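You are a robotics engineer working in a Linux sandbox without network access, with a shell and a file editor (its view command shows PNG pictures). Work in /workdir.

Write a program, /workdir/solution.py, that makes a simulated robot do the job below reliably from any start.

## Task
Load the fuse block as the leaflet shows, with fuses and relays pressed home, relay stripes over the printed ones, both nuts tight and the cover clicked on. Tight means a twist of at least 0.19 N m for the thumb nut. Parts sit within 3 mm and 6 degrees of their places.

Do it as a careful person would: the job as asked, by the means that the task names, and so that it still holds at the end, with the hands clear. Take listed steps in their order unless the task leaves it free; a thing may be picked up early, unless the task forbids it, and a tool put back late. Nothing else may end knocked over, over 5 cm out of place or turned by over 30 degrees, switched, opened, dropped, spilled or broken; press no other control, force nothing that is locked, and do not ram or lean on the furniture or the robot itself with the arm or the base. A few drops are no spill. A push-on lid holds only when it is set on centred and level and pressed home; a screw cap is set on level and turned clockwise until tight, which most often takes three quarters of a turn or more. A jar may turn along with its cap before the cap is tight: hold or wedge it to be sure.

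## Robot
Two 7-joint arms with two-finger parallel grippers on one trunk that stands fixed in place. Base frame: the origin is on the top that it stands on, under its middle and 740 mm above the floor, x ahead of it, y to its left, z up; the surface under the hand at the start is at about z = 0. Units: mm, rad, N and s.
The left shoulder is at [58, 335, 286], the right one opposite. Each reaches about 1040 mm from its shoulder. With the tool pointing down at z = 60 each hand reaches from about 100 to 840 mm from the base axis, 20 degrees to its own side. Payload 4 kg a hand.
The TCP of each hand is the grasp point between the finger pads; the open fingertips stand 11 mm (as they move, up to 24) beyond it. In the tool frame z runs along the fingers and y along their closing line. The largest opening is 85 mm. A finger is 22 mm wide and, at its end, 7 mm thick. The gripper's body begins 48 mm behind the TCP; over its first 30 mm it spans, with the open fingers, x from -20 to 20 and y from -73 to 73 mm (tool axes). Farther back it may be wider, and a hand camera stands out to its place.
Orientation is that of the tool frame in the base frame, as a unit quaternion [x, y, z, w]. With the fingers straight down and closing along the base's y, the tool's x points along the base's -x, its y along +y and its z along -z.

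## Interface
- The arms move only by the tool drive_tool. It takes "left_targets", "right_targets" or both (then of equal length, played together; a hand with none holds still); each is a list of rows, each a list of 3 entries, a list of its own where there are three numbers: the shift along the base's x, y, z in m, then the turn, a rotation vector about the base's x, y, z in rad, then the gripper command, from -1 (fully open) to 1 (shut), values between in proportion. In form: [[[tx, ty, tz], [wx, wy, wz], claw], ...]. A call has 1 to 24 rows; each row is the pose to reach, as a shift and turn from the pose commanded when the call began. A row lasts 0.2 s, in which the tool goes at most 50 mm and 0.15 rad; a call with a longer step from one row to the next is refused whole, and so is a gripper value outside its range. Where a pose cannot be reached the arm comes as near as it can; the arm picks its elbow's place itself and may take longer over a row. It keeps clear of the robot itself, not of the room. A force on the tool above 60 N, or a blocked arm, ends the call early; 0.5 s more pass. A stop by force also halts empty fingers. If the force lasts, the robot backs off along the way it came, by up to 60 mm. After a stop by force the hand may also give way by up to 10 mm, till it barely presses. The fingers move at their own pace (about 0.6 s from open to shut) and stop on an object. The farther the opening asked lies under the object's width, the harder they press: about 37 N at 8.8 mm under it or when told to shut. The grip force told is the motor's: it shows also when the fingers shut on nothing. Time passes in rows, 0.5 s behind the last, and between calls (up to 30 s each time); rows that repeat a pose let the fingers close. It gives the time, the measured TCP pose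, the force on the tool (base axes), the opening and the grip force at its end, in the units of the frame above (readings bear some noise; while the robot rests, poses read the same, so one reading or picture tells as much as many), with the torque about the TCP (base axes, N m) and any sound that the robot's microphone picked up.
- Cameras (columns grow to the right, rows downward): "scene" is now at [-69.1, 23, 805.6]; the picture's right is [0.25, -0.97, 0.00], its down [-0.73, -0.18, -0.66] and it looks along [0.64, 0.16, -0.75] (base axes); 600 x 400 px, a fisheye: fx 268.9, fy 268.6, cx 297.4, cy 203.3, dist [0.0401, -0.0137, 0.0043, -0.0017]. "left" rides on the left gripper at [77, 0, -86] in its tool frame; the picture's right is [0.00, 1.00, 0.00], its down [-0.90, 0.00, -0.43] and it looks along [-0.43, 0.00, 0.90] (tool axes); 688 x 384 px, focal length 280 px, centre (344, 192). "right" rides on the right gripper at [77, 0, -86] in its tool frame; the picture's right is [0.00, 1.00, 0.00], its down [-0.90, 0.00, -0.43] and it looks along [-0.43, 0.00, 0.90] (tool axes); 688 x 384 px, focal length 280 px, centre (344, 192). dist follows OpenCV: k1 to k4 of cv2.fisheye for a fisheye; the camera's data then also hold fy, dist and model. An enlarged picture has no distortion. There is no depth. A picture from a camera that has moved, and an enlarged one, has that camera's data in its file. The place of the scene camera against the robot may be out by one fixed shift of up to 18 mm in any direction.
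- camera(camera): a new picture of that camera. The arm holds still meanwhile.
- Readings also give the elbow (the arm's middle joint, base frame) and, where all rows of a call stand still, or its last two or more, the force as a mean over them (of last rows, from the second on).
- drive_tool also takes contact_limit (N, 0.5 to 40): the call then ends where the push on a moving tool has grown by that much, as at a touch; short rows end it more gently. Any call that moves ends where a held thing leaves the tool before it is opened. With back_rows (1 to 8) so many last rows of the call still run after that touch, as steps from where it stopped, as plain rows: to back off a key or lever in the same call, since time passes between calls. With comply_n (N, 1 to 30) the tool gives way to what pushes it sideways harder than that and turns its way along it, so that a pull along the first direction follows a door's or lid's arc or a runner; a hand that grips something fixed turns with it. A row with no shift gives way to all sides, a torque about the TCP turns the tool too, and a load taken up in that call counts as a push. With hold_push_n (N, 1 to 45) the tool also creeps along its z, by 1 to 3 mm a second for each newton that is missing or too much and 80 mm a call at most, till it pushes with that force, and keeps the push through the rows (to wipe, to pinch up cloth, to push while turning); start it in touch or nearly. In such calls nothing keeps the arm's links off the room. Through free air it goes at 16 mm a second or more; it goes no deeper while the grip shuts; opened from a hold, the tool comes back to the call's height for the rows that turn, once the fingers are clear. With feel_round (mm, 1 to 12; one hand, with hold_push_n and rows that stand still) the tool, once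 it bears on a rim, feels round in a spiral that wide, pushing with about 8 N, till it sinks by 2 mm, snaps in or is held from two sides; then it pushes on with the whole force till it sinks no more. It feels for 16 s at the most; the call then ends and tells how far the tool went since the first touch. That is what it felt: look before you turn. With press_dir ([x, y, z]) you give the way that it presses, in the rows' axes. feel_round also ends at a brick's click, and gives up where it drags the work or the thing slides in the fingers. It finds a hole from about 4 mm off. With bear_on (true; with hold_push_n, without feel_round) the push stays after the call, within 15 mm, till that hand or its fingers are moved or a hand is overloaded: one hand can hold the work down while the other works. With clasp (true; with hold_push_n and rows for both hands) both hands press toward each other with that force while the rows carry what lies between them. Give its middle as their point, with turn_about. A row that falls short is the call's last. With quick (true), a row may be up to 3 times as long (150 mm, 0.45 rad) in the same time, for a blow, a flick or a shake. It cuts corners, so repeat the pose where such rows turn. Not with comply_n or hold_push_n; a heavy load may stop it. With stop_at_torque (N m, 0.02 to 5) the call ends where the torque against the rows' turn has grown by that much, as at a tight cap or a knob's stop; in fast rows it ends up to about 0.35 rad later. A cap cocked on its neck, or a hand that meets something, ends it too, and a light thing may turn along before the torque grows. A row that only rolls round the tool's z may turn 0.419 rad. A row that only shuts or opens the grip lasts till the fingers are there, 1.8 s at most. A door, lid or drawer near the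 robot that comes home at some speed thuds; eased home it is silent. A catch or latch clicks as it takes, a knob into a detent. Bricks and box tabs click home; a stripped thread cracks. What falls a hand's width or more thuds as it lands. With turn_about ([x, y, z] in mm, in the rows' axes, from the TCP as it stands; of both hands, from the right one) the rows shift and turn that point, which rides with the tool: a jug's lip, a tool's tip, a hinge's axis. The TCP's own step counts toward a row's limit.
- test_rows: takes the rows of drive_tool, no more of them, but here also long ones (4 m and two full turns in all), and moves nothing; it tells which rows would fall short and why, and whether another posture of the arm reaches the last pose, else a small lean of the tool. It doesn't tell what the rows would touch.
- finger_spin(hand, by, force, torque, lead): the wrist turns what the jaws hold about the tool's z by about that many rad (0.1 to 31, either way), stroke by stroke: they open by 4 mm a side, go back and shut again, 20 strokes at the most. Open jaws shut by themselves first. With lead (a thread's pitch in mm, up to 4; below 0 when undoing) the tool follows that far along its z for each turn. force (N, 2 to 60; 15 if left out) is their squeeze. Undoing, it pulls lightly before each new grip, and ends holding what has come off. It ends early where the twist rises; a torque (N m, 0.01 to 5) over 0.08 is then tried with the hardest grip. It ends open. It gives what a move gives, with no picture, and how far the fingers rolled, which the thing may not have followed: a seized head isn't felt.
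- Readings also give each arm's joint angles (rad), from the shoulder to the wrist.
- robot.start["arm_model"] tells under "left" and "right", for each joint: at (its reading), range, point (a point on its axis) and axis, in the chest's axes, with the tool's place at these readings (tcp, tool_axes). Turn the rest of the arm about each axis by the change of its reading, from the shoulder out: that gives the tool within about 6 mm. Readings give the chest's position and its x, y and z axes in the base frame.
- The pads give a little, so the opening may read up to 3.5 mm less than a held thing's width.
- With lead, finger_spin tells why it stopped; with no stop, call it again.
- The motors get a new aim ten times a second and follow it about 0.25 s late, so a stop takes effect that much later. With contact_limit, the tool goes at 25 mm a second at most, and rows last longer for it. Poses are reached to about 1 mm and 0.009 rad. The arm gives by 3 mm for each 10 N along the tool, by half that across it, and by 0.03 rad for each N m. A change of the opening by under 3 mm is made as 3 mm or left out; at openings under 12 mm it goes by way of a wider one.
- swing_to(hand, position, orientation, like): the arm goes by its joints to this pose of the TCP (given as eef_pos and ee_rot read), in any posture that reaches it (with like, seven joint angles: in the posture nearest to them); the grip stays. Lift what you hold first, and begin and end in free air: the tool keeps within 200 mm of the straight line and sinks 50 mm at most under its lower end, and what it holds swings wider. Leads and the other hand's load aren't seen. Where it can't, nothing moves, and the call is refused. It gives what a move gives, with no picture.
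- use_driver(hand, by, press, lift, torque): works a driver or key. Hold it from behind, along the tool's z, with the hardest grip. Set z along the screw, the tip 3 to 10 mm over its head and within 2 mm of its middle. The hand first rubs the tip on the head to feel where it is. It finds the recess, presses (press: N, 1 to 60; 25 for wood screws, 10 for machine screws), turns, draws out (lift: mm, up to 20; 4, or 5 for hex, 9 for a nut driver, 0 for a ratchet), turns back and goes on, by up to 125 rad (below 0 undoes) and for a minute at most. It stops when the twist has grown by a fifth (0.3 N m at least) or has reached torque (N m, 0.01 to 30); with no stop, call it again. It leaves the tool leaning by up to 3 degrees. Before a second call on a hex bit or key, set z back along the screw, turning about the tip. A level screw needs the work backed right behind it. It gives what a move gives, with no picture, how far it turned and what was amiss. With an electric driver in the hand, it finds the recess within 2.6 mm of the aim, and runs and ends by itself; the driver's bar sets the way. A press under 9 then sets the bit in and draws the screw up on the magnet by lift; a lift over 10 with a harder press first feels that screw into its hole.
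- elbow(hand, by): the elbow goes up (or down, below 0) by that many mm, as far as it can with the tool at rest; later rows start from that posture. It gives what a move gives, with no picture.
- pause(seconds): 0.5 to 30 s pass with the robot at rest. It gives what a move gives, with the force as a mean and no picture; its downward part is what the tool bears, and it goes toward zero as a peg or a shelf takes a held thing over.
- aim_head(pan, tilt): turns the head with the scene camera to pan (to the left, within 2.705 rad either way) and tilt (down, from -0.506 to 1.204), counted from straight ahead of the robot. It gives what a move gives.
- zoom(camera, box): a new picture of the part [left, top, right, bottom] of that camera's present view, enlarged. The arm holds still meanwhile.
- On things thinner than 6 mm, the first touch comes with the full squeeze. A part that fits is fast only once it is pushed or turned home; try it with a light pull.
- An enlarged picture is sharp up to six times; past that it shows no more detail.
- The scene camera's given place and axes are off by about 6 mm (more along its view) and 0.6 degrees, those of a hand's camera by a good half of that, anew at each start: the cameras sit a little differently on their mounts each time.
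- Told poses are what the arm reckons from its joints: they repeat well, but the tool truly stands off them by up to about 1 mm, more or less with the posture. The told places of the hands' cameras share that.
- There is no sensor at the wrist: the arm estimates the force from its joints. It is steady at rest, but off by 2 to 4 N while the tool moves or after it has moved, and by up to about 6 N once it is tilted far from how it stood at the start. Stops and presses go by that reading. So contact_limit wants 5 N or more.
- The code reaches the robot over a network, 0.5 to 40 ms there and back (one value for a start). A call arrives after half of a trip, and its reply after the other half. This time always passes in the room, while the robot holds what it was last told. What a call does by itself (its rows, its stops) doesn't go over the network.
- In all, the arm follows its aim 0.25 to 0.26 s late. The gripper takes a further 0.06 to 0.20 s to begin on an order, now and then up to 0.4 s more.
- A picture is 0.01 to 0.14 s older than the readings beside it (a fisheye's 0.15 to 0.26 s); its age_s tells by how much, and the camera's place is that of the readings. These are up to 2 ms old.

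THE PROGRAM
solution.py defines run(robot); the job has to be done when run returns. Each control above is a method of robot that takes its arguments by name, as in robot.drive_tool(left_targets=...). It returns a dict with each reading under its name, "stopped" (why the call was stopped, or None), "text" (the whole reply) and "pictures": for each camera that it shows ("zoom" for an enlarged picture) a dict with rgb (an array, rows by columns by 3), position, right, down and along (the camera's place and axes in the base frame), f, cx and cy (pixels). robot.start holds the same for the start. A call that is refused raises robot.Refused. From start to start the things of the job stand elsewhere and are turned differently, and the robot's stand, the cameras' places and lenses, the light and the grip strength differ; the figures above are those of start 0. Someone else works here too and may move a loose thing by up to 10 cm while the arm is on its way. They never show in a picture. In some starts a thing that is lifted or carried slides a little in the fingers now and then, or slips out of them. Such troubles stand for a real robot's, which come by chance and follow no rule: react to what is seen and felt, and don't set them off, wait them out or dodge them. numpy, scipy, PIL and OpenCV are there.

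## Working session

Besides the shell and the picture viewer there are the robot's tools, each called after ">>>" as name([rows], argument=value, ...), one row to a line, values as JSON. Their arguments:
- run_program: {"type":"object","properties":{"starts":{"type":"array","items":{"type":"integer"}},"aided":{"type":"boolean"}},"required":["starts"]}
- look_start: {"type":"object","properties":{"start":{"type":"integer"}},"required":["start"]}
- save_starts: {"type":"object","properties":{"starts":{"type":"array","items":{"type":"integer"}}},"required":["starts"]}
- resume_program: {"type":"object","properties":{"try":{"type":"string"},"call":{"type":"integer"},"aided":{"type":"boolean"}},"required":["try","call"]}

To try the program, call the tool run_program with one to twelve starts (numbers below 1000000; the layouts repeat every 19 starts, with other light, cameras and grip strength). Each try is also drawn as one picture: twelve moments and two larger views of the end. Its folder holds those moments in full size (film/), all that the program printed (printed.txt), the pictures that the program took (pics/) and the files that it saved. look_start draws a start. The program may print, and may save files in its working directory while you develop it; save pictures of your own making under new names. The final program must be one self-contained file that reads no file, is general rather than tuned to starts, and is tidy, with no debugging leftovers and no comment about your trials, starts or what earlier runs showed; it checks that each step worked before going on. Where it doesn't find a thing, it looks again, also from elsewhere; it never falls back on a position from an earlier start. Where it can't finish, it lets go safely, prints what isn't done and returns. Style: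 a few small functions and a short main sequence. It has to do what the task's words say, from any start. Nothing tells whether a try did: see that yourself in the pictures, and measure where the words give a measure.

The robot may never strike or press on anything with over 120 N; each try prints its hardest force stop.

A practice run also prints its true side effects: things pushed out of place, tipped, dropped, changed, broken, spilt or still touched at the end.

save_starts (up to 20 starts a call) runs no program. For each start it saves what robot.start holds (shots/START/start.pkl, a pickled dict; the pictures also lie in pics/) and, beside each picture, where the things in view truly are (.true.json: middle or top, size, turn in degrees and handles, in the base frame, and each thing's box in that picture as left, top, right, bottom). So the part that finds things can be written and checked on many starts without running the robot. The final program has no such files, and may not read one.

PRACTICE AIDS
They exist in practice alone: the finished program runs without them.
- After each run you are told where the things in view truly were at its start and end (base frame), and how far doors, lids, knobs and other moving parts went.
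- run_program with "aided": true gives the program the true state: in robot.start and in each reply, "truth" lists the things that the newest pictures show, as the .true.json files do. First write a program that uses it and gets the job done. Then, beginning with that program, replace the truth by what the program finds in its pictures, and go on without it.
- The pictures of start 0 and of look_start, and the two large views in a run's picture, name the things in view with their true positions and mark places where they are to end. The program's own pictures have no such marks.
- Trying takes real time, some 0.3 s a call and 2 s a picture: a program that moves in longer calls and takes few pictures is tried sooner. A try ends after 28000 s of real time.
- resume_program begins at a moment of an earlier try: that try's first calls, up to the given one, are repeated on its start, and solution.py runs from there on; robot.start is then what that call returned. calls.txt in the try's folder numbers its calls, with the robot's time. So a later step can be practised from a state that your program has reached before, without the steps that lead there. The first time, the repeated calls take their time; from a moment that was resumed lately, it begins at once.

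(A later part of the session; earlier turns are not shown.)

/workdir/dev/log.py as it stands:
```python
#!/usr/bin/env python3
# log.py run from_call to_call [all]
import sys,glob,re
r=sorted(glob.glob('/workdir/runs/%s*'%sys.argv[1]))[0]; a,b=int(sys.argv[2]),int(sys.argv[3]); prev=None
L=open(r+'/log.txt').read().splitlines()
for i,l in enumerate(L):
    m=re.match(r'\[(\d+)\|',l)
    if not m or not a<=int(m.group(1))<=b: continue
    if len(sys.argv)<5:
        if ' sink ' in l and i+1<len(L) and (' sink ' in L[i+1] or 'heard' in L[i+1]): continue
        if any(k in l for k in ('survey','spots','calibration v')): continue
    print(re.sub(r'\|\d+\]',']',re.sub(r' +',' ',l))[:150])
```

View /workdir/pics/m.png

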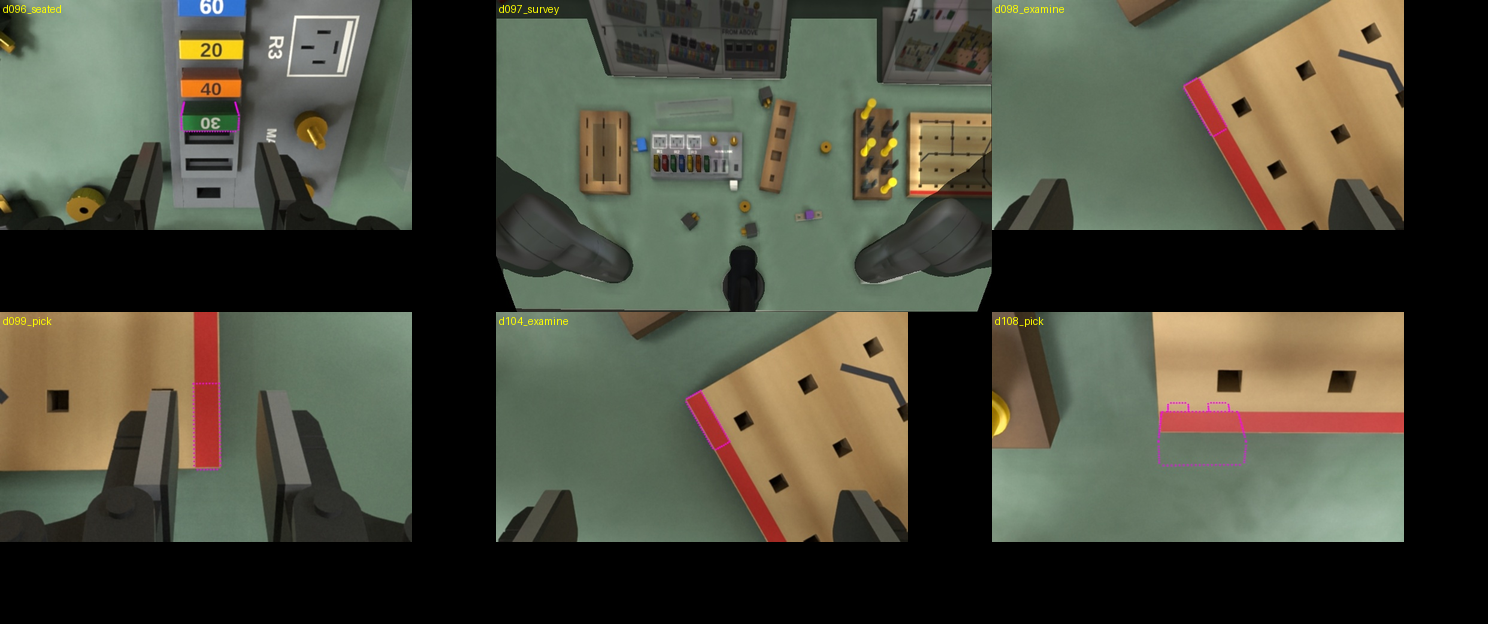

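```bash
cd /workdir && sed -n '/PRINT red fuse 2/,/PLAN green fuse 3/p;/PLAN red fuse 8/,/PLAN blue fuse 9/p' runs/048_start58/log.txt | grep -v "survey\|find" | cut -c1-170 | head -40; echo; python3 dev/log.py 049_start67 1290 2130 | grep -v "examine\|located" | head -40
```

```text
[132|222] PRINT red fuse 2: stopped in row 3 (right hand): the held thing left the tool; the commanded pose is now the measured one
[143|238] spots 194@274,258
[146|241] examine d014 q 0.23 at [272.8 264.   11.2] up [-0. -0. -1.] 32.46 0.07199737 True
[146|241] spots 338@112,31 155@268,257
[153|255] examine d015 q 0.92 at [111.9  31.4   4.6] up [1. 0. 0.] 449.39 0.8099987 True
[153|255] PLAN red fuse 2 left w 30.0 m 6 z [-0.25 -0.06 -0.97] landing (array([ 72., 108.,   5.]), array([1., 0., 0.]))
[160|271] pick d016 q 0.86 at [112.   30.7   4.5] up [1. 0. 0.] 1 [ 1.  0. -0.]
[177|297] spots 386@79,101 154@268,257
[181|306] examine d018 q 0.99 at [ 79.8 101.2   4.6] up [1. 0. 0.] 464.05 0.8217587 True
[181|306] PLAN red fuse 2 right w 30.0 m 6 z [ 0. -0. -1.] landing None
[184|311] pick d019 q 0.89 at [ 79.6 101.6   4.8] up [1. 0. 0.] 1 [ 1. -0.  0.]
[196|332] in hand d020 q 0.73 at [175.5 257.6 137.6] up [1. 0. 0.] [-0.6  1.2  1.3  0.1 -2.   0.4]
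[212|358] block d021 q 0.98 [0.1 0.6 0.  0.1 0.  0.6]
[212|358] in hand d022 q 0.9 at [291.5  16.2  80.9] up [0. 0. 1.] [-1.  -1.3 -0.1  0.2 -0.6  0.1]
[215|363]   call left drive_tool stopped in row 12 (left hand): CONTACT
[219|367] touch 7.53 [-0.06  0.02  4.63] [ 1.1 -1.3 -0.7]
[223|371]   call left drive_tool heard: snap
[224|371] pressed 1 [-1.16 -0.28 -0.97] [-0.1 -0.3 -1. ]
[227|374] block d023 q 0.98 [-0.3 -1.3  0.2  0.1  0.   0.4]
[227|374] seated d024 q 0.72 at [288.2  16.6  32.2] up [0. 0. 1.] [ 0.   0.  -1.2  0.  -0.   0. ]
[233|381] spots 515@480,170 498@180,0
[236|387] examine d026 q 0.94 at [481.9 171.7   4.6] up [1. 0. 0.] 478.87 0.8607437 True
[236|387] PLAN green fuse 3 left w 30.0 m 6 z [ 0.  0. -1.] landing None
[541|890] PLAN red fuse 8 right w 30.0 m 6 z [-0.02  0.07 -1.  ] landing (array([260., 340.,  12.]), array([0., 0., 1.]))
[550|914] pick d068 q 0.41 at [273.4 262.2  16.2] up [0. 0. 1.] 2 [0.06 0.02 1.  ]
[553|919] PRINT red fuse 8: the fingers missed the part
[562|937] spots 148@270,257
[565|944] examine d070 q 0.5 at [274.4 262.6  23.1] up [0. 0. 1.] 173.9 0.6235171 True
[567|946] located d071 q 0.64 at [275.  259.9  26. ] up [0. 0. 1.] 228.73 0.6276822 3.06 1.13 [-0.22 -0.03  0.98]
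[567|946] PLAN red fuse 8 left w 30.0 m 6 z [ 0.01  0.3  -0.95] landing (array([350., 310.,  12.]), array([0., 0., 1.]))
[572|965] pick d072 q 0.38 at [273.7 262.8  28.3] up [0. 0. 1.] 2 [-0.41 -0.11  0.91]
[575|970] PRINT red fuse 8: the fingers missed the part
[583|986] spots 171@273,260
[586|994] examine d074 q 0.47 at [277.8 266.1  23. ] up [0. 0. 1.] 174.33 0.62060153 True
[588|996] located d075 q 0.63 at [277.8 261.8  34.1] up [0. 0. 1.] 250.42 0.6234001 11.29 1.11 [ 0.25 -0.03  0.97]
[588|996] PLAN red fuse 8 right w 30.0 m 6 z [-0.03  0.01 -1.  ] landing (array([350., 310.,  12.]), array([0., 0., 1.]))
[597|1019] pick d076 q 0.34 at [276.4 261.3  28.6] up [0. 0. 1.] 2 [0.36 0.04 0.93]
[600|1024] PRINT red fuse 8: the fingers missed the part
[609|1042] spots 173@273,260
[612|1049] examine d078 q 0.52 at [277.7 266.4  23. ] up [0. 0. 1.] 166.38 0.5585018 True

[1291] pick d172 q 0.92 at [ 352.3 -206.1 9.2] up [0. 0. 1.] 1 [ 0. -0. 1.]
[1298] block d173 q 0.81 [ 0.4 -0.9 -0.1 0.1 -0. 0.1]
[1298] in hand d174 q 0.79 at [354.9 73.2 67.1] up [0. 0. 1.] [-0.8 -0.8 -0. -0. -0.8 0. ]
[1301] call right drive_tool stopped in row 9 (right hand): CONTACT
[1302] PRINT nut 1: DROPPED rim at 10.4
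[1310] find 0.77
[1314] block d176 q 0.79 [-0.2 -1.1 0.2 0.2 0. 0.2]
[1314] seated d177 q 0.12 at [354.4 72.3 43.5] up [0. 0. 1.] [-0. 0. -1.7 0. 0. -0. ]
[1314] PRINT nut 1: the part is not in its seat
[1321] find 0.79
[1347] PLAN nut 1 right w 26.0 m 6 z [-0. 0. -1.] landing None
[1354] pick d186 q 0.92 at [201. -4.5 9.1] up [0. 0. 1.] 1 [-0. -0. 1.]
[1361] block d187 q 0.75 [ 0.6 -1.1 0.1 0.2 -0. 0.1]
[1361] in hand d188 q 0.84 at [354.6 72.2 66.7] up [0. 0. 1.] [ 0.7 0.9 0. -0.2 0. 0. ]
[1364] call right drive_tool stopped in row 13 (right hand): CONTACT
[1364] touch -0.28 [ 0.4 0.17 -0.28] [1. 1.1 1.3]
[1367] block d189 q 0.82 [-0.1 0.4 0.4 0.2 0.1 0.1]
[1367] seated d190 q 0.94 at [354.9 71.6 45.6] up [0. 0. 1.] [-0. 0.1 -0.1 -0. -0. 0. ]
[1367] FAULT nut 2 rim
[1373] find 0.77
[2021] PLAN nut 2 left w 26.0 m 6 z [ 0. 0. -1.] landing (array([200., 100., 14.]), array([-0., -0., -1.]))
[2026] pick d358 q 0.62 at [358.4 94.6 25.5] up [-0. -0. -1.] 2 [-0.01 -0.01 -1. ]
[2033] call left drive_tool stopped in row 11 (left hand): CONTACT
[2041] find 0.79
[2045] PLAN nut 2 left w 26.0 m 6 z [-0. 0. -1.] landing None
[2053] pick d361 q 0.94 at [201.4 101.1 5.1] up [-0. -0. -1.] 1 [-0. 0. -1.]
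[2059] swing refused
[2073] swing refused
[2091] in hand d362 q 0.35 at [ 197.2 -214.2 218.8] up [0. 1. 0.] [-2.5 0.5 5.6 10. -0. -0.1]
[2094] take [0.14 0.35 0.06]
[2097] call left drive_tool left hand out of reach, approached as far as the arm can: row 2 (row 2: joint 4 at its end (1 is at the shoulder); short b
[2106] block d363 q 0.71 [-0.1 -0.7 0.3 0.1 0.1 0.2]
[2106] in hand d364 q 0.65 at [361.9 21.9 61.5] up [0. 0. 1.] [ 0.2 0.5 -5.2 -0.2 -0.8 -0. ]
[2109] touch -1.91 [ 0.13 -0.42 -1.91] [ 0.5 -1.9 2.9]
[2112] block d365 q 0.75 [-0.9 0.1 0.3 0. 0.2 0. ]
[2112] seated d366 q 0.89 at [362.2 22.6 45. ] up [0. 0. 1.] [-0. 0. -0.1 -0. -0. 0. ]
[2118] find 0.75
[2122] PLAN fuse puller left w 18.0 m 6 z [ 0. -0. -1.] landing None
[2125] pick d369 q 0.91 at [250.1 24.9 29. ] up [0. 0. 1.] 1 [ 0. -0. 1.]
```

```bash
cd /workdir && wc -l src/* && cat src/80_do.py
```

```text
  101 src/10_geometry.py
   80 src/20_shapes.py
   47 src/25_job.py
  101 src/30_camera.py
  103 src/40_fit.py
  113 src/42_search.py
  329 src/50_arm.py
  295 src/60_bench.py
  229 src/70_plan.py
  345 src/80_do.py
   69 src/90_main.py
 1812 total
# ---------------------------------------------------------------- handling parts

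Placing = namedtuple("Placing", "arm seat grip clicks")    # with the clicks that the arm had heard before
SWAYS = (0, 1.5, -1.5, -3, 0, 3, 0)


def squeeze(arm, kind, grip):
    """Shuts the fingers on a part with full force."""
    if abs(arm.grip(grip.width - 12) - grip.width) > 4:
        raise Trouble("the fingers missed the part")
    arm.load = balls(place(inverse(grip.tool), kind.corners), 0)


def release(arm, width, away=50.0):
    """Opens the fingers a little and draws them back."""
    arm.grip(width + 11)
    arm.load = arm.load[:0]
    arm.line(arm.aim @ shift(z=-away))


def approach(bench, kind, plan):
    """Measures a resting part from close by, and brings the fingers down to it."""
    arm, grip, sighting = plan.arm, plan.grip, plan.sighting
    bench.blocked.append(plan.pose @ grip.tool)
    arm.other.park()
    arm.width = grip.width + 2 * plan.margin
    arm.travel(shift(z=55) @ plan.pose @ grip.tool)
    middle, yaw = place(plan.pose, kind.middle), 120 / kind.size
    views = [arm.look(middle, 50 + kind.size)]
    pose, quality = measure(kind, plan.pose, views, (2.5, 2.5, 0.5, 0.3, 0.3, yaw), None, arm.fingers())
    if sighting.level or quality < 0.55:
        screens = arm.fingers()
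        arm.line(shift(z=15) @ arm.aim @ shift(x=-40))
        views.append(arm.look(middle, 50 + kind.size))
        pose, quality = measure(kind, plan.pose, views, (3, 3, 5, 2 * yaw, 2 * yaw, yaw), None, screens)
    note_fit("pick", kind, pose, views[0], quality, len(views), pose[2, :3])  #dev
    if quality < (0.45 if sighting.trust < 1 else 0.3):
        raise Trouble("the part is no longer there")
    goal = (pose if quality > 0.45 else plan.pose) @ grip.tool
    arm.go(shift(z=42) @ goal)
    arm.line(goal, step=5, contact_limit=8)
    if gap(arm.pose, goal)[0] > (3.5 if grip.width else 9):
        raise Trouble("the fingers came down on something")


def pick(bench, kind, plan):
    """Takes a resting part and lifts it."""
    approach(bench, kind, plan)
    squeeze(plan.arm, kind, plan.grip)
    bench.blocked.pop()
    plan.arm.line(raised(plan.arm.aim, plan.arm.shape), step=20)


def drag(bench, kind, plan):
    """Slides a part over the table, with the fingertips pressed on it."""
    arm = plan.arm
    approach(bench, kind, plan)
    arm.push(10, 5, press_dir=[0, 0, -1])
    if height_over(arm, plan.pose @ plan.grip.tool) < -5:
        raise Trouble("the fingers missed the part")
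    note("drag", arm.pose[:3, 3], arm.reading("ft_force"))  #dev
    arm.line(nudged(arm.aim, (plan.landing - plan.pose)[:3, 3]), step=4, hold_push_n=10, press_dir=[0, 0, -1])
    note("dragged", arm.pose[:3, 3], arm.reading("ft_force"))  #dev
    arm.line(shift(z=50) @ arm.aim)


def put_down(arm, tool):
    """Lowers the held part on to the table."""
    arm.travel(shift(z=20) @ tool)
    arm.line(shift(z=-1) @ tool, step=2, contact_limit=6)
    arm.grip(arm.opening + 12)
    arm.load = arm.load[:0]
    arm.line(shift(z=50) @ arm.aim)


def in_hand(kind, tool, grip, view, screens, ways):
    """Where a held part truly is. It may have tipped, and moved along one of these axes of the tool.

    One picture can hardly tell the axes apart, but a part that has moved far has slid outward.
    """
    best = (None, -1.0)
    for tip, far, way in product((0, 14, -14), (0, 7, 14, -7), ways):
        guess = tool @ shift(*far * way + 15 * Z) @ turn(Y * tip * DEG) @ shift(z=-15) @ inverse(grip.tool)
        spread = (*0.15 + 2.4 * way + 1.4 * Y, 0.7, 70 / kind.size, 0.7)
        pose, quality = measure(kind, guess, [view], spread, tool, screens)
        aside, _, out = np.abs(place(inverse(tool) @ pose @ grip.tool, 15 * Z) - 15 * Z)
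        doubt = 0.12 * bool(tip) + 0.01 * min(out, 8) + 0.05 * max(aside - 3.5, 0) * (len(ways) - 1)
        best = max(best, (pose, quality - doubt), key=lambda each: each[1])
        if best[1] > 0.62 and aside < 4:
            break
    note_fit("in hand", kind, best[0], view, best[1], (grip.tool @ inverse(tool) @ best[0]), screens=screens)  #dev
    if best[1] < 0.35:
        raise Trouble("the part is not where it should be in the fingers")
    return best[0]


def by_stripe(pose, view):
    """The relay's pose, turned so that its stripe lies on the white."""
    stripe = np.linspace((-11, 10.5, 26), (11, 10.5, 26), 12)
    return max((pose @ spin(angle) for angle in (0, 90, 180, 270)),
               key=lambda each: np.median(sample(view.rgb, view.project(place(each, stripe))[None])))


def hand_over(bench, giver, step, grip):
    """Passes a lying part to the other hand, which takes it by its top. Gives that hand's grip."""
    taker, kind = giver.other, step.kind
    pose = meeting(bench, giver, step, grip, giver.pose[:3, 3])
    if pose is None:
        raise Trouble("the hands cannot meet")
    giver.travel(pose @ grip.tool)
    options = [take for take in takes(bench, taker, step, grip.tool)
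               if taker.posture(pose @ take.tool, hand_balls(take.width + 14), giver.joints) is not None]
    if not options:
        raise Trouble("the hands cannot meet")
    take = options[0]
    taker.width = take.width + 14
    taker.travel(pose @ shift(z=45) @ take.tool)
    view = taker.look(place(pose, kind.middle), 80)
    pose = in_hand(kind, giver.pose, grip, view, giver.fingers() + taker.fingers(), [Z])
    if kind is RELAY:
        pose = by_stripe(pose, view)
    taker.line(pose @ shift(z=45) @ take.tool)
    taker.line(pose @ shift(z=25) @ take.tool)
    taker.line(pose @ take.tool, step=5, contact_limit=8)
    if gap(taker.pose, pose @ take.tool)[0] > 4:
        taker.line(pose @ shift(z=45) @ take.tool)
        raise Trouble("the hands touched")
    note("take", (inverse(pose @ take.tool) @ taker.pose)[:3, 3])  #dev
    take = Grip(inverse(pose) @ taker.pose, take.width)
    squeeze(taker, kind, take)
    release(giver, grip.width)
    giver.park()
    return take


def sight_seat(bench, arm, step, part):
    """Looks at the seat, with the step's part at that pose, and measures the block anew. Gives the view."""
    point, solids = step.seat[:3, 3], BLOCK + bench.parts(step)
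    screens = arm.fingers() + arm.other.fingers() + screens_of(step.kind.solids, part)
    view = arm.look(place(bench.block @ step.seat, step.kind.middle), 90 + step.kind.size)
    pose, quality = fit_block(solids, [view], bench.block, screens, point)
    if quality < 0.7:
        farther = bench.search_block(solids, [view], bench.block, 18, range(-9, 10, 3), screens)
        pose, quality = farther if farther[1] > quality + 0.1 else (pose, quality)
    note_block(bench, pose, view, quality, screens, solids)  #dev
    if quality < 0.45:
        raise Trouble("the block is no longer there")
    bench.block = shift(*place(pose, point) - place(levelled(pose), point)) @ levelled(pose)
    return view


def take_aim(bench, arm, step, grip, on_rim=False):
    """Measures the block and the held part in one picture. Gives the grip as it truly is.

    One picture cannot tell how deep the part sits in the fingers; resting on the rim does.
    """
    view = sight_seat(bench, arm, step, arm.pose @ inverse(grip.tool))
    if on_rim:
        error = (arm.pose @ inverse(grip.tool) - bench.block @ step.seat)[2, 3] - step.kind.rim
        grip = Grip(shift(z=np.clip(error, -4.5, 6)) @ grip.tool, grip.width)
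    tool = inverse(in_hand(step.kind, arm.pose, grip, view, arm.fingers(), [X] if on_rim else [X, Z])) @ arm.pose
    if step.kind.press and place(tool, fingertip(grip.width) * Z)[2] > step.kind.corners[:, 2].max() - 5:
        raise Trouble("the part has slid too far out of the fingers")
    return Grip(tool, grip.width)


def height_over(arm, goal):
    return (arm.pose - goal)[2, 3]


def press(arm, force, sways=()):
    """Pushes the held part down till it clicks, or up to the force; then sways it by so many mm in turn.

    Under load the arm gives sideways, which would tip the part, so each step steers the tool back.
    """
    line, clicks = arm.pose, arm.clicks

    def step(sway):
        aside = ((line @ shift(x=sway) - arm.pose)[:3, 3] + 0.3 * arm.reading("ft_force")) * (1, 1, 0)
        down = np.clip(0.5 * (force + 2 - arm.reading("ft_force")[2]), -1, 3)
        arm.play([nudged(arm.aim, aside - down * Z)] * 2)
        if sway: note("  step", sway, (arm.pose - line)[:3, 3], arm.reading("ft_force"), (arm.aim - line)[:3, 3], arm.clicks - clicks)  #dev

    for _ in range(12):
        if arm.clicks == clicks and arm.reading("ft_force")[2] < force:
            step(0)
    for sway in sways:
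        if arm.clicks == clicks:
            step(sway)
    arm.line(nudged(arm.aim, (arm.pose - arm.aim)[:3, 3]))


def click_home(arm, force):
    clicks = arm.clicks
    press(arm, force, SWAYS)
    note("pressed", arm.clicks - clicks, (arm.pose - click_home.goal)[:3, 3], arm.reading("ft_force"))  #dev
    if arm.clicks == clicks:
        raise Trouble("the part does not click home")


def goes_home(arm, kind, goal, touch, clicks):
    """Tells whether the part is in. One that is low, or has sunk since it touched, is past the rim."""
    past_rim = height_over(arm, goal) < max(kind.gate, min(touch, kind.rim + 2) - 2.5)
    click_home.goal = goal  #dev
    if past_rim and kind.press and arm.clicks == clicks:
        click_home(arm, kind.press)
    return past_rim or arm.clicks > clicks


def goes_in(arm, kind, goal, start):
    """Lowers the part from the start height and pushes it. Tells whether it is in."""
    clicks = arm.clicks
    arm.line(shift(z=start) @ goal, step=4, rest=1, contact_limit=9)
    if height_over(arm, goal) < start + 4:
        arm.line(shift(z=-3) @ goal, step=2, contact_limit=6)
    touch = height_over(arm, goal)
    if 2 < touch < start + 4:
        press(arm, 11)
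    note("touch", touch, (arm.pose - goal)[:3, 3], arm.reading("ft_force"))  #dev
    if height_over(arm, goal) > kind.rim + 9:
        raise Trouble("something lies in the way")
    return goes_home(arm, kind, goal, touch, clicks)


def insert(bench, arm, step, grip, seat):
    """Brings the held part over its seat and puts it in, feeling round if it must."""
    kind, clicks = step.kind, arm.clicks
    hover = 58 - seat[2, 3] - kind.corners[:, 2].min()
    arm.travel(shift(z=hover) @ bench.block @ seat @ grip.tool)
    for _ in range(4):
        grip = take_aim(bench, arm, step, grip)
        goal = bench.block @ seat @ grip.tool
        arm.go(shift(z=hover) @ goal)
        if goes_in(arm, kind, goal, min(kind.rim + 14, hover)):
            return
        grip = take_aim(bench, arm, step, grip, on_rim=True)
        goal = bench.block @ seat @ grip.tool
        arm.line(shift(z=5) @ arm.aim, step=3)
        if goes_in(arm, kind, goal, height_over(arm, goal)):
            return
        arm.push(11, feel_round=3)
        note("felt", (arm.pose - goal)[:3, 3], arm.reading("ft_force"))  #dev
        if goes_home(arm, kind, goal, 0, clicks):
            return
        arm.line(shift(z=hover - height_over(arm, goal)) @ arm.aim, step=8)
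    raise Trouble("the part does not go in")


def seat_height(bench, arm, step):
    """How far above its seat the step's part is seen to sit. One that is half way in may lean."""
    view = sight_seat(bench, arm, step, bench.block @ step.seat)
    kind, seat = step.kind, bench.block @ step.seat
    screens = bench.loaded(step) + arm.fingers() + screens_of(BLOCK[:2], bench.block)
    pose, quality = measure(kind, seat, [view], (0.1, 0.1, 3, 0.1, 0.1, 0.1), None, screens)
    if quality < 0.5:
        guesses = [seat @ shift(z=-6) @ turn(Y * tip * DEG) @ shift(z=12) for tip in (0, 12, -12, 24, -24)]
        leaning = [measure(kind, guess, [view], (1, 1, 0.2, 1, 4, 1), seat, screens) for guess in guesses]
        pose, quality = max([(pose, quality)] + [(each, share - 0.2) for each, share in leaning], key=lambda each: each[1])
    note_fit("seated", kind, pose, view, quality, inverse(seat) @ pose, screens=screens)  #dev
    if quality < 0.4:
        del bench.placed[step]
        bench.lost.append(seat[:3, 3] * (1, 1, 0))
        raise Trouble("the part is not in its seat")
    return (pose - seat)[2, 3]


def seat_part(bench, arm, step, grip):
    """Seats the held part and lets go of it. From here on it counts as placed, till a look says otherwise."""
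    angle = seating(bench, arm, step, grip)
    if angle is None:
        raise Trouble("the seat is out of reach")
    seat = step.seat @ spin(angle)
    bench.placed[step] = Placing(arm, seat, grip, arm.clicks)
    insert(bench, arm, step, grip, seat)
    release(arm, grip.width, 45)


def finish(bench, step):
    """Checks a placed part by sight. One that is not in is gripped anew, to be pressed home or taken out."""
    arm, seat, grip, clicks = bench.placed[step]
    kind, above = step.kind, shift(z=45) @ seat @ grip.tool
    if gap(arm.pose, bench.block @ above)[0] > 25:
        arm.width = grip.width + 11
        arm.travel(bench.block @ above)
    height = seat_height(bench, arm, step)
    if arm.clicks == clicks and (kind.press or height > 3):
        placing = bench.placed.pop(step)
        arm.line(bench.block @ above)
        arm.line(shift(z=max(height, 0) - 44) @ bench.block @ above, step=5, contact_limit=8)
        squeeze(arm, kind, grip)
        if not kind.press:
            raise Trouble("the part is stuck half way")
        click_home.goal = bench.block @ seat @ grip.tool  #dev
        click_home(arm, kind.press + 6)
        bench.placed[step] = placing
        release(arm, grip.width, 45)
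        height = seat_height(bench, arm, step)
    if height > 4:
        raise Trouble("the part is not home")
    if kind is NUT:
        tighten(bench, step)


def stroke(arm, block, step, flip):
    """Turns a nut by one stroke while pushing on it. Gives how far the hand sank meanwhile."""
    arm.line(block @ on_nut(step, flip, STROKE), step=6, swing=0.14)
    if arm.grip(14) < 21:
        raise Trouble("the fingers missed the nut")
    arm.line(block @ on_nut(step, flip, STROKE, -6))
    before = arm.pose
    push = arm.reading("ft_force")[2]  #dev
    arm.line(block @ on_nut(step, flip, -STROKE, -6), swing=0.07, rest=1)
    sunk = -height_over(arm, before)
    note("stroke", sunk, height_over(arm, arm.aim), push, arm.reading("ft_force"), arm.reading("moment")[2], arm.other.reading("ft_force"))  #dev
    arm.grip(35)
    return sunk


def tighten(bench, step):
    """Screws a nut down while the other hand holds the block.

    The pads slide on the nut only at a twist well over the one asked for, and as they slide the
    hand's push makes it sink. The nut is tight when they go on doing so, long after it is seen to be down.
    """
    arm, flip, hold = teamwork(bench, step)
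    arm.other.park()
    arm.width, arm.other.width = 35, 0
    arm.travel(bench.block @ on_nut(step, flip, 0, 45))
    arm.other.travel(hold)
    arm.other.push(25, 8, press_dir=[0, 0, -1], bear_on=True)
    note("holder", arm.other.name, flip, arm.other.pose[:3, 3] - hold[:3, 3], arm.other.reading("ft_force"))  #dev
    block, down, slid = shift(), 0, 0
    for _ in range(18):
        arm.line(bench.block @ on_nut(step, flip, 0, 40))
        down += seat_height(bench, arm, step) < -4.5
        if down > 3 and slid > 1:
            arm.other.line(shift(z=40) @ arm.other.aim)
            return
        block = bench.block if gap(block @ step.seat, bench.block @ step.seat)[0] > 3.5 else block
        arm.line(block @ on_nut(step, flip, STROKE, 25))
        slid = slid + 1 if np.median([stroke(arm, block, step, flip) for _ in range(6)]) > 1.5 else 0
        arm.line(shift(z=25) @ arm.aim)
    raise Trouble("the nut does not come tight")
```

```bash
cd /workdir && cat src/70_plan.py src/90_main.py
```

```text
# ---------------------------------------------------------------- choosing grips

Grip = namedtuple("Grip", "tool width")               # the tool's pose in the part's frame
Plan = namedtuple("Plan", "arm pose grip margin landing sighting")
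STROKE = 26.0                                         # degrees either way that keep the fingers off the link
FINGER = 11.0                                         # half the width of a finger


def upward(pose):
    """The part's axis that points up."""
    index = np.abs(pose[2, :3]).argmax()
    return np.eye(3)[index] * np.sign(pose[2, index])


def pinch(kind, up, across, flip, lean=0.0, shared=False):
    """A grip from above. A shared one leaves the part's top end to the other hand."""
    along, sine = np.cross(across, up), np.sin(lean * DEG)
    heights, sides = kind.corners @ up, kind.corners @ across
    level = kind.tips if up[2] > 0 else (kind.solids[0].corners @ up).max() - (10 if up[2] else 14)
    level = max(level, heights.min() + 1 + FINGER * abs(sine))
    centre = Z * (max(kind.tips - FINGER, 0) - 4) if shared else kind.middle
    tip = up * level + across * (sides.min() + sides.max()) / 2 + along * (centre @ along - np.clip(16 * sine, -8.5, 8.5))
    z = -up * np.cos(lean * DEG) - along * sine
    return Grip(frame(tip - z * fingertip(np.ptp(sides)), z, flip * along), np.ptp(sides))


def poke(point, lean, azimuth, roll):
    """The pose in which the shut fingertips touch the point, leaning toward the azimuth (degrees)."""
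    out = heading(azimuth * DEG)
    tool = frame(point, -out * np.sin(lean * DEG) - Z * np.cos(lean * DEG), out) @ spin(roll)
    tips = place(tool, list(product((-FINGER, FINGER), (-7, 7), [fingertip(0)])))
    return shift(*point - tips[tips[:, 2] < tips[:, 2].min() + 1].mean(0)) @ tool


def laden(kind, grip):
    """Balls that fill the open hand and the part in it."""
    return np.vstack([hand_balls(min(grip.width + 12, 85)), balls(place(inverse(grip.tool), kind.corners), 0)])


def seating(bench, arm, step, grip):
    """The turn on its seat at which the arm can seat a part in this grip, or None."""
    tools = {angle: bench.block @ step.seat @ spin(angle) @ grip.tool for angle in step.kind.turns if angle % 180 == 0}
    options = [angle for angle, tool in tools.items() if arm.reaches(tool, laden(step.kind, grip))]
    return min(options, key=lambda angle: abs(arm.kinematics.solve(tools[angle])[6]), default=None)


def free_spots(bench, near, radius):
    """Points on the table: first the near ones with so much bare table all round, then tighter ones."""
    points = Grid((80, -500), (560, 520), 30).points(0).reshape(-1, 3)
    lack = np.maximum(radius - BENCH_MAP.read(bench.space, points), 0)
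    return points[np.argsort(length(points - near) + 30 * lack)]


def takes(bench, arm, step, giver):
    """The arm's grips for seating a part that it gets from the giver's grip, the better view first."""
    grips = [pinch(step.kind, Z, Y, flip) for flip in (1, -1)]
    grips.sort(key=lambda grip: -grip.tool[:3, 0] @ giver[:3, 2])
    return [grip for grip in grips if seating(bench, arm, step, grip) is not None]


def meeting(bench, arm, step, grip, near):
    """A pose of the part, over bare table if it can be, at which the other hand can take it.

    The hands meet in a V, or head on and higher up if the part lay upside down.
    """
    camera, fingers = grip.tool[:3, 0], grip.tool[:3, 2]
    down, height = (-camera, 220) if fingers[2] > 0.5 else (fingers - Z, 130)
    hands, points = frame(np.zeros(3), down, fingers + Z), free_spots(bench, near, 60)
    for take in takes(bench, arm.other, step, grip.tool):
        for point, angle in product([*points[:60:2], *points[60::5]], (0, 30, -30)):
            pose = frame(point + height * Z, -Z, heading((angle - 90 * arm.side) * DEG)) @ inverse(hands)
            joints = arm.posture(pose @ grip.tool, laden(step.kind, grip))
            if joints is not None and all(
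                    arm.other.posture(pose @ shift(z=back) @ take.tool, hand_balls(take.width + 14), joints)
                    is not None for back in (0, 50)):
                return pose
    return None


def direct_grips(kind, pose):
    """Grips that lead to the seat without putting the part down, each with the part's pose."""
    up = upward(pose)
    if up[2] > 0:
        return [(pose @ spin(angle), pinch(kind, up, Y, flip))
                for angle in kind.turns if angle < 180 for flip in (1, -1)]
    across = X if up[2] else np.cross(Z, up)
    if across[0] or kind.tips >= FINGER:
        return [(pose, pinch(kind, up, across, flip, shared=True)) for flip in (1, -1)]
    return []


def leads_on(bench, arm, step, pose, grip):
    """Whether the arm can take the part so, and it or the other arm can then seat it."""
    key = arm.name, grip.tool.round(2).tobytes()
    if key not in bench.answers:
        way = seating(bench, arm, step, grip) if upward(pose)[2] > 0 else meeting(bench, arm, step, grip, pose[:3, 3])
        bench.answers[key] = way is not None
    return bench.answers[key] and arm.reaches(pose @ grip.tool, laden(step.kind, grip))


def landing(bench, arm, step, pose, grip):
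    """A pose on bare table where the arm can put the part for a better grip, or None."""
    kind, shape = step.kind, laden(step.kind, grip)
    for point, angle in product(free_spots(bench, pose[:3, 3], 50)[:120:2], range(0, 360, 45)):
        spot = resting(kind.solids, upward(pose), point, angle)
        low = np.array([ball[:3] for ball in moved(spot @ grip.tool, shape) if ball[2] - ball[3] < 50])
        if BENCH_MAP.read(bench.space, low).min() > 20 and arm.reaches(spot @ grip.tool, shape) and any(
                leads_on(bench, taker, step, *each) for taker in bench.arms for each in direct_grips(kind, spot)):
            return spot
    return None


def catches(bench, tool, width, opening):
    """Whether the fingers would meet a part on the block, while open or as they shut."""
    points = [(x, side * y, fingertip(width) - back) for x in np.linspace(-FINGER, FINGER, 5) for side in (-1, 1)
              for y in (width / 2 - 3, opening / 2, opening / 2 + 7) for back in (0, 4, 10, 18)]
    return bench.depth(place(tool, points), bench.parts()) > 1.2


def crowding(kind, sighting, tool, opening):
    """The area of other things under the open fingers."""
    top = sighting.top
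    taken = (top.layer("bare") < 0.01).astype(np.uint8)
    own, fingers = np.zeros_like(taken), np.zeros_like(taken)
    for solid in kind.solids:
        paint(own, top.shadow(solid, sighting.pose), 1)
    for side in (-1, 1):
        corners = place(tool, [(x, side * (opening / 2 + y), fingertip(opening) - back)
                               for x in (-FINGER, FINGER) for y, back in ((0, 0), (8, 0), (14, 12), (18, 22))])
        corners = corners[corners[:, 2] < max(corners[:, 2].min() + 11, 28)]
        paint(fingers, cv2.convexHull(top.grid.pixels(corners).astype(np.float32))[:, 0], 1)
    return (taken & fingers & (1 - cv2.dilate(own, np.ones((5, 5))))).sum() * top.grid.cell ** 2


def untried(bench, tool):
    """Whether the fingers have not failed in this pose before, either way round."""
    apart = [gap(tool @ spin(angle), other) for other in bench.blocked for angle in (0, 180)]
    return all(distance > 8 or angle > 0.2 for distance, angle in apart)


def nearest_arms(bench, sighting):
    return sorted(bench.arms, key=lambda arm: length(sighting.pose[:3, 3] - arm.kinematics.foot))


def plans(bench, step, sighting, tolerance):
    """Ways to take the part, best first: straight to its seat, or by way of a better place."""
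    kind, up, arms = step.kind, upward(sighting.pose), nearest_arms(bench, sighting)

    def roomy(options):
        for (pose, grip), margin in product(options, (6, 3)):
            tool, opening = pose @ grip.tool, grip.width + 2 * margin
            if opening < 85 and untried(bench, tool) and not catches(bench, tool, grip.width, opening) and (
                    sighting.level or crowding(kind, sighting, tool, opening) <= tolerance):
                yield pose, grip, margin

    for arm, (pose, grip, margin) in product(arms, roomy(direct_grips(kind, sighting.pose))):
        if leads_on(bench, arm, step, pose, grip):
            yield Plan(arm, pose, grip, margin, None, sighting)
    for lean in (0, 15, -15, 30, -30, 45, -45):
        options = [(sighting.pose, pinch(kind, up, across, flip, lean)) for across in (Y, X, Z)
                   if across @ up == 0 and (across[2] == 0 or abs(lean) < 20) for flip in (1, -1)]
        for arm, (pose, grip, margin) in product(arms, roomy(options)):
            if arm.reaches(pose @ grip.tool, laden(kind, grip)):
                spot = landing(bench, arm, step, pose, grip)
                if spot is not None:
                    yield Plan(arm, pose, grip, margin, spot, sighting)


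def drags(bench, kind, sighting):
    """Ways to slide a hemmed-in part out to barer table, under the shut fingertips."""
    pose, shape, patch = sighting.pose, hand_balls(0), square(np.zeros(3), 1, 0.1).points(0)
    crown = np.append(place(pose, kind.middle)[:2], place(pose, kind.solids[0].corners)[:, 2].max())

    def bareness(move, radius):
        points = crown + move + radius * patch[length(patch) < 1]
        return np.any([top.grid.read(top.layer("bare"), points) > 0.01 for top in (sighting.top, bench.top)], 0).mean()

    def merit(move):
        aloof = min(ramp(length(crown + move - arm.kinematics.foot), 90, 150) for arm in bench.arms)
        return 0.5 * aloof + bareness(move, 45) + sum(bareness(share * move, 20) for share in (0.4, 0.7, 1))

    moves = sorted((60 * heading(angle * DEG) for angle in range(0, 360, 20)), key=merit, reverse=True)
    for lean, arm, azimuth, roll in product((0, 20, 35, 45), nearest_arms(bench, sighting),
                                            range(0, 360, 30), (0, 180, 90, 270)):
        tool = poke(crown, lean, azimuth, roll)
        if not 0 < sighting.level < 15 and untried(bench, tool) and arm.reaches(tool, shape):
            for move in moves[:4]:
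                if arm.reaches(shift(*move) @ tool, shape):
                    yield Plan(arm, pose, Grip(inverse(pose) @ tool, 0), 0, shift(*move) @ pose, sighting)


def choose(bench, step):
    """A plan for fetching the step's part: with the fingers well clear of other things, if it can be."""
    loose = sum(each.kind is step.kind and each not in bench.placed for stage in STAGES for each in stage)
    seen = []
    for sighting in islice(sightings(bench, step.kind), loose):
        seen.append(sighting)
        for plan in plans(bench, step, sighting, 15):
            return plan
        if sighting.level:
            break
    for tolerance, sighting in product((60, None, 150, 400), seen[::-1]):
        for plan in plans(bench, step, sighting, tolerance) if tolerance else drags(bench, step.kind, sighting):
            return plan
    bench.blocked.clear()
    raise Trouble("the part cannot be taken" if seen else "the part is not in sight")


def on_nut(step, flip, angle=0.0, lift=0.0):
    """The tool's pose for turning a nut, in the block's frame. It is set off a little from the link's body."""
    away = np.sign(step.seat[0, 3] - np.mean(STUDS, 0)[0])
    return step.seat @ spin(angle) @ shift(3 * away, 0, lift - NUT.tips) @ pinch(NUT, Z, Y, flip).tool


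def teamwork(bench, step):
    """The arm that is to turn a nut, its flip, and the pose in which the other hand holds the block down."""
    for arm, flip in product(sorted(bench.arms, key=lambda arm: -arm.side * bench.block[1, 0]), (-1, 1)):
        strokes = [arm.posture(bench.block @ on_nut(step, flip, angle, lift), hand_balls(36))
                   for angle, lift in ((-STROKE - 5, 0), (0, 0), (STROKE + 5, 0), (0, 70))]
        if any(joints is None for joints in strokes) or np.ptp(strokes, axis=0).max() > 1.5:
            continue
        for lean, azimuth, roll in product((30, 15), (180, 140, 220), (0, 180, 90, 270)):
            hold = bench.block @ poke(np.array([*SOCKETS[0], 57]), lean, azimuth, roll)
            if all(arm.other.posture(pose, hand_balls(0) + (0, 0, 0, 10), joints) is not None
                   for joints in strokes for pose in (shift(z=-10) @ hold, shift(z=50) @ hold)):
                return arm, flip, hold
    raise Trouble("the nut is out of reach")


# ---------------------------------------------------------------- the sequence

def attempt(bench, step):
    """Fetches and seats one part. Tells whether it is in; it may only have got to a better place."""
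    bench.survey()
    if step not in bench.placed:
        plan = choose(bench, step)
        note_plan(step, plan)  #dev
        arm, grip = plan.arm, plan.grip
        if not grip.width:
            drag(bench, step.kind, plan)
            return False
        pick(bench, step.kind, plan)
        if plan.landing is not None:
            put_down(arm, plan.landing @ grip.tool)
            return False
        if upward(plan.pose)[2] < 1:
            arm, grip = arm.other, hand_over(bench, arm, step, grip)
        seat_part(bench, arm, step, grip)
    finish(bench, step)
    return True


def lay_down(bench, arm):
    """Lays what the hand holds on bare table."""
    shape, room = arm.shape, max(50, length(arm.load[:, :2]).max() + 10)
    for point, angle in product(free_spots(bench, arm.aim[:3, 3], room), range(0, 360, 45)):
        tool = raised(frame(point - 50 * Z, -Z, heading(angle * DEG)), shape, 0)
        if arm.reaches(tool, shape):
            return put_down(arm, tool)


def let_go(bench):
    """Frees the hands, an empty one first, and parks them."""
    for arm in sorted(bench.arms, key=lambda arm: len(arm.load)):
        with suppress(Trouble):
            if len(arm.load) and arm.opening > arm.width + 5:
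                lay_down(bench, arm)
            elif gap(arm.pose, arm.parking)[0] > 10:
                release(arm, arm.opening, 40)
            arm.park()


def complete(bench, stage):
    """Does the steps of a stage in turn, and comes back to those that fail. Tells whether all are done."""
    for step, _ in product(stage * 2, range(8)):
        if _S.get(step, 0) > 3: continue  #dev
        try:
            if step not in bench.seated and attempt(bench, step):
                bench.seated.append(step)
        except Trouble as trouble:
            print(f"{step.name}: {trouble}")
            _S[step] = _S.get(step, 0) + (2 if "in sight" in str(trouble) else 0.6)  #dev
            bench.lost += [arm.aim[:3, 3] * (1, 1, 0) for arm in bench.arms if len(arm.load)]
            let_go(bench)
    return True  #dev
    return all(step in bench.seated for step in stage)


def run(robot):
    bench = Bench(robot)
    try:
        bench.calibrate()
        all(complete(bench, stage) for stage in STAGES)
    except Trouble as trouble:
        print(trouble)
    let_go(bench)
    missing = [step.name for stage in STAGES for step in stage if step not in bench.seated]
    print("Not done: " + ", ".join(missing) if missing else "The fuse block is loaded.")
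```

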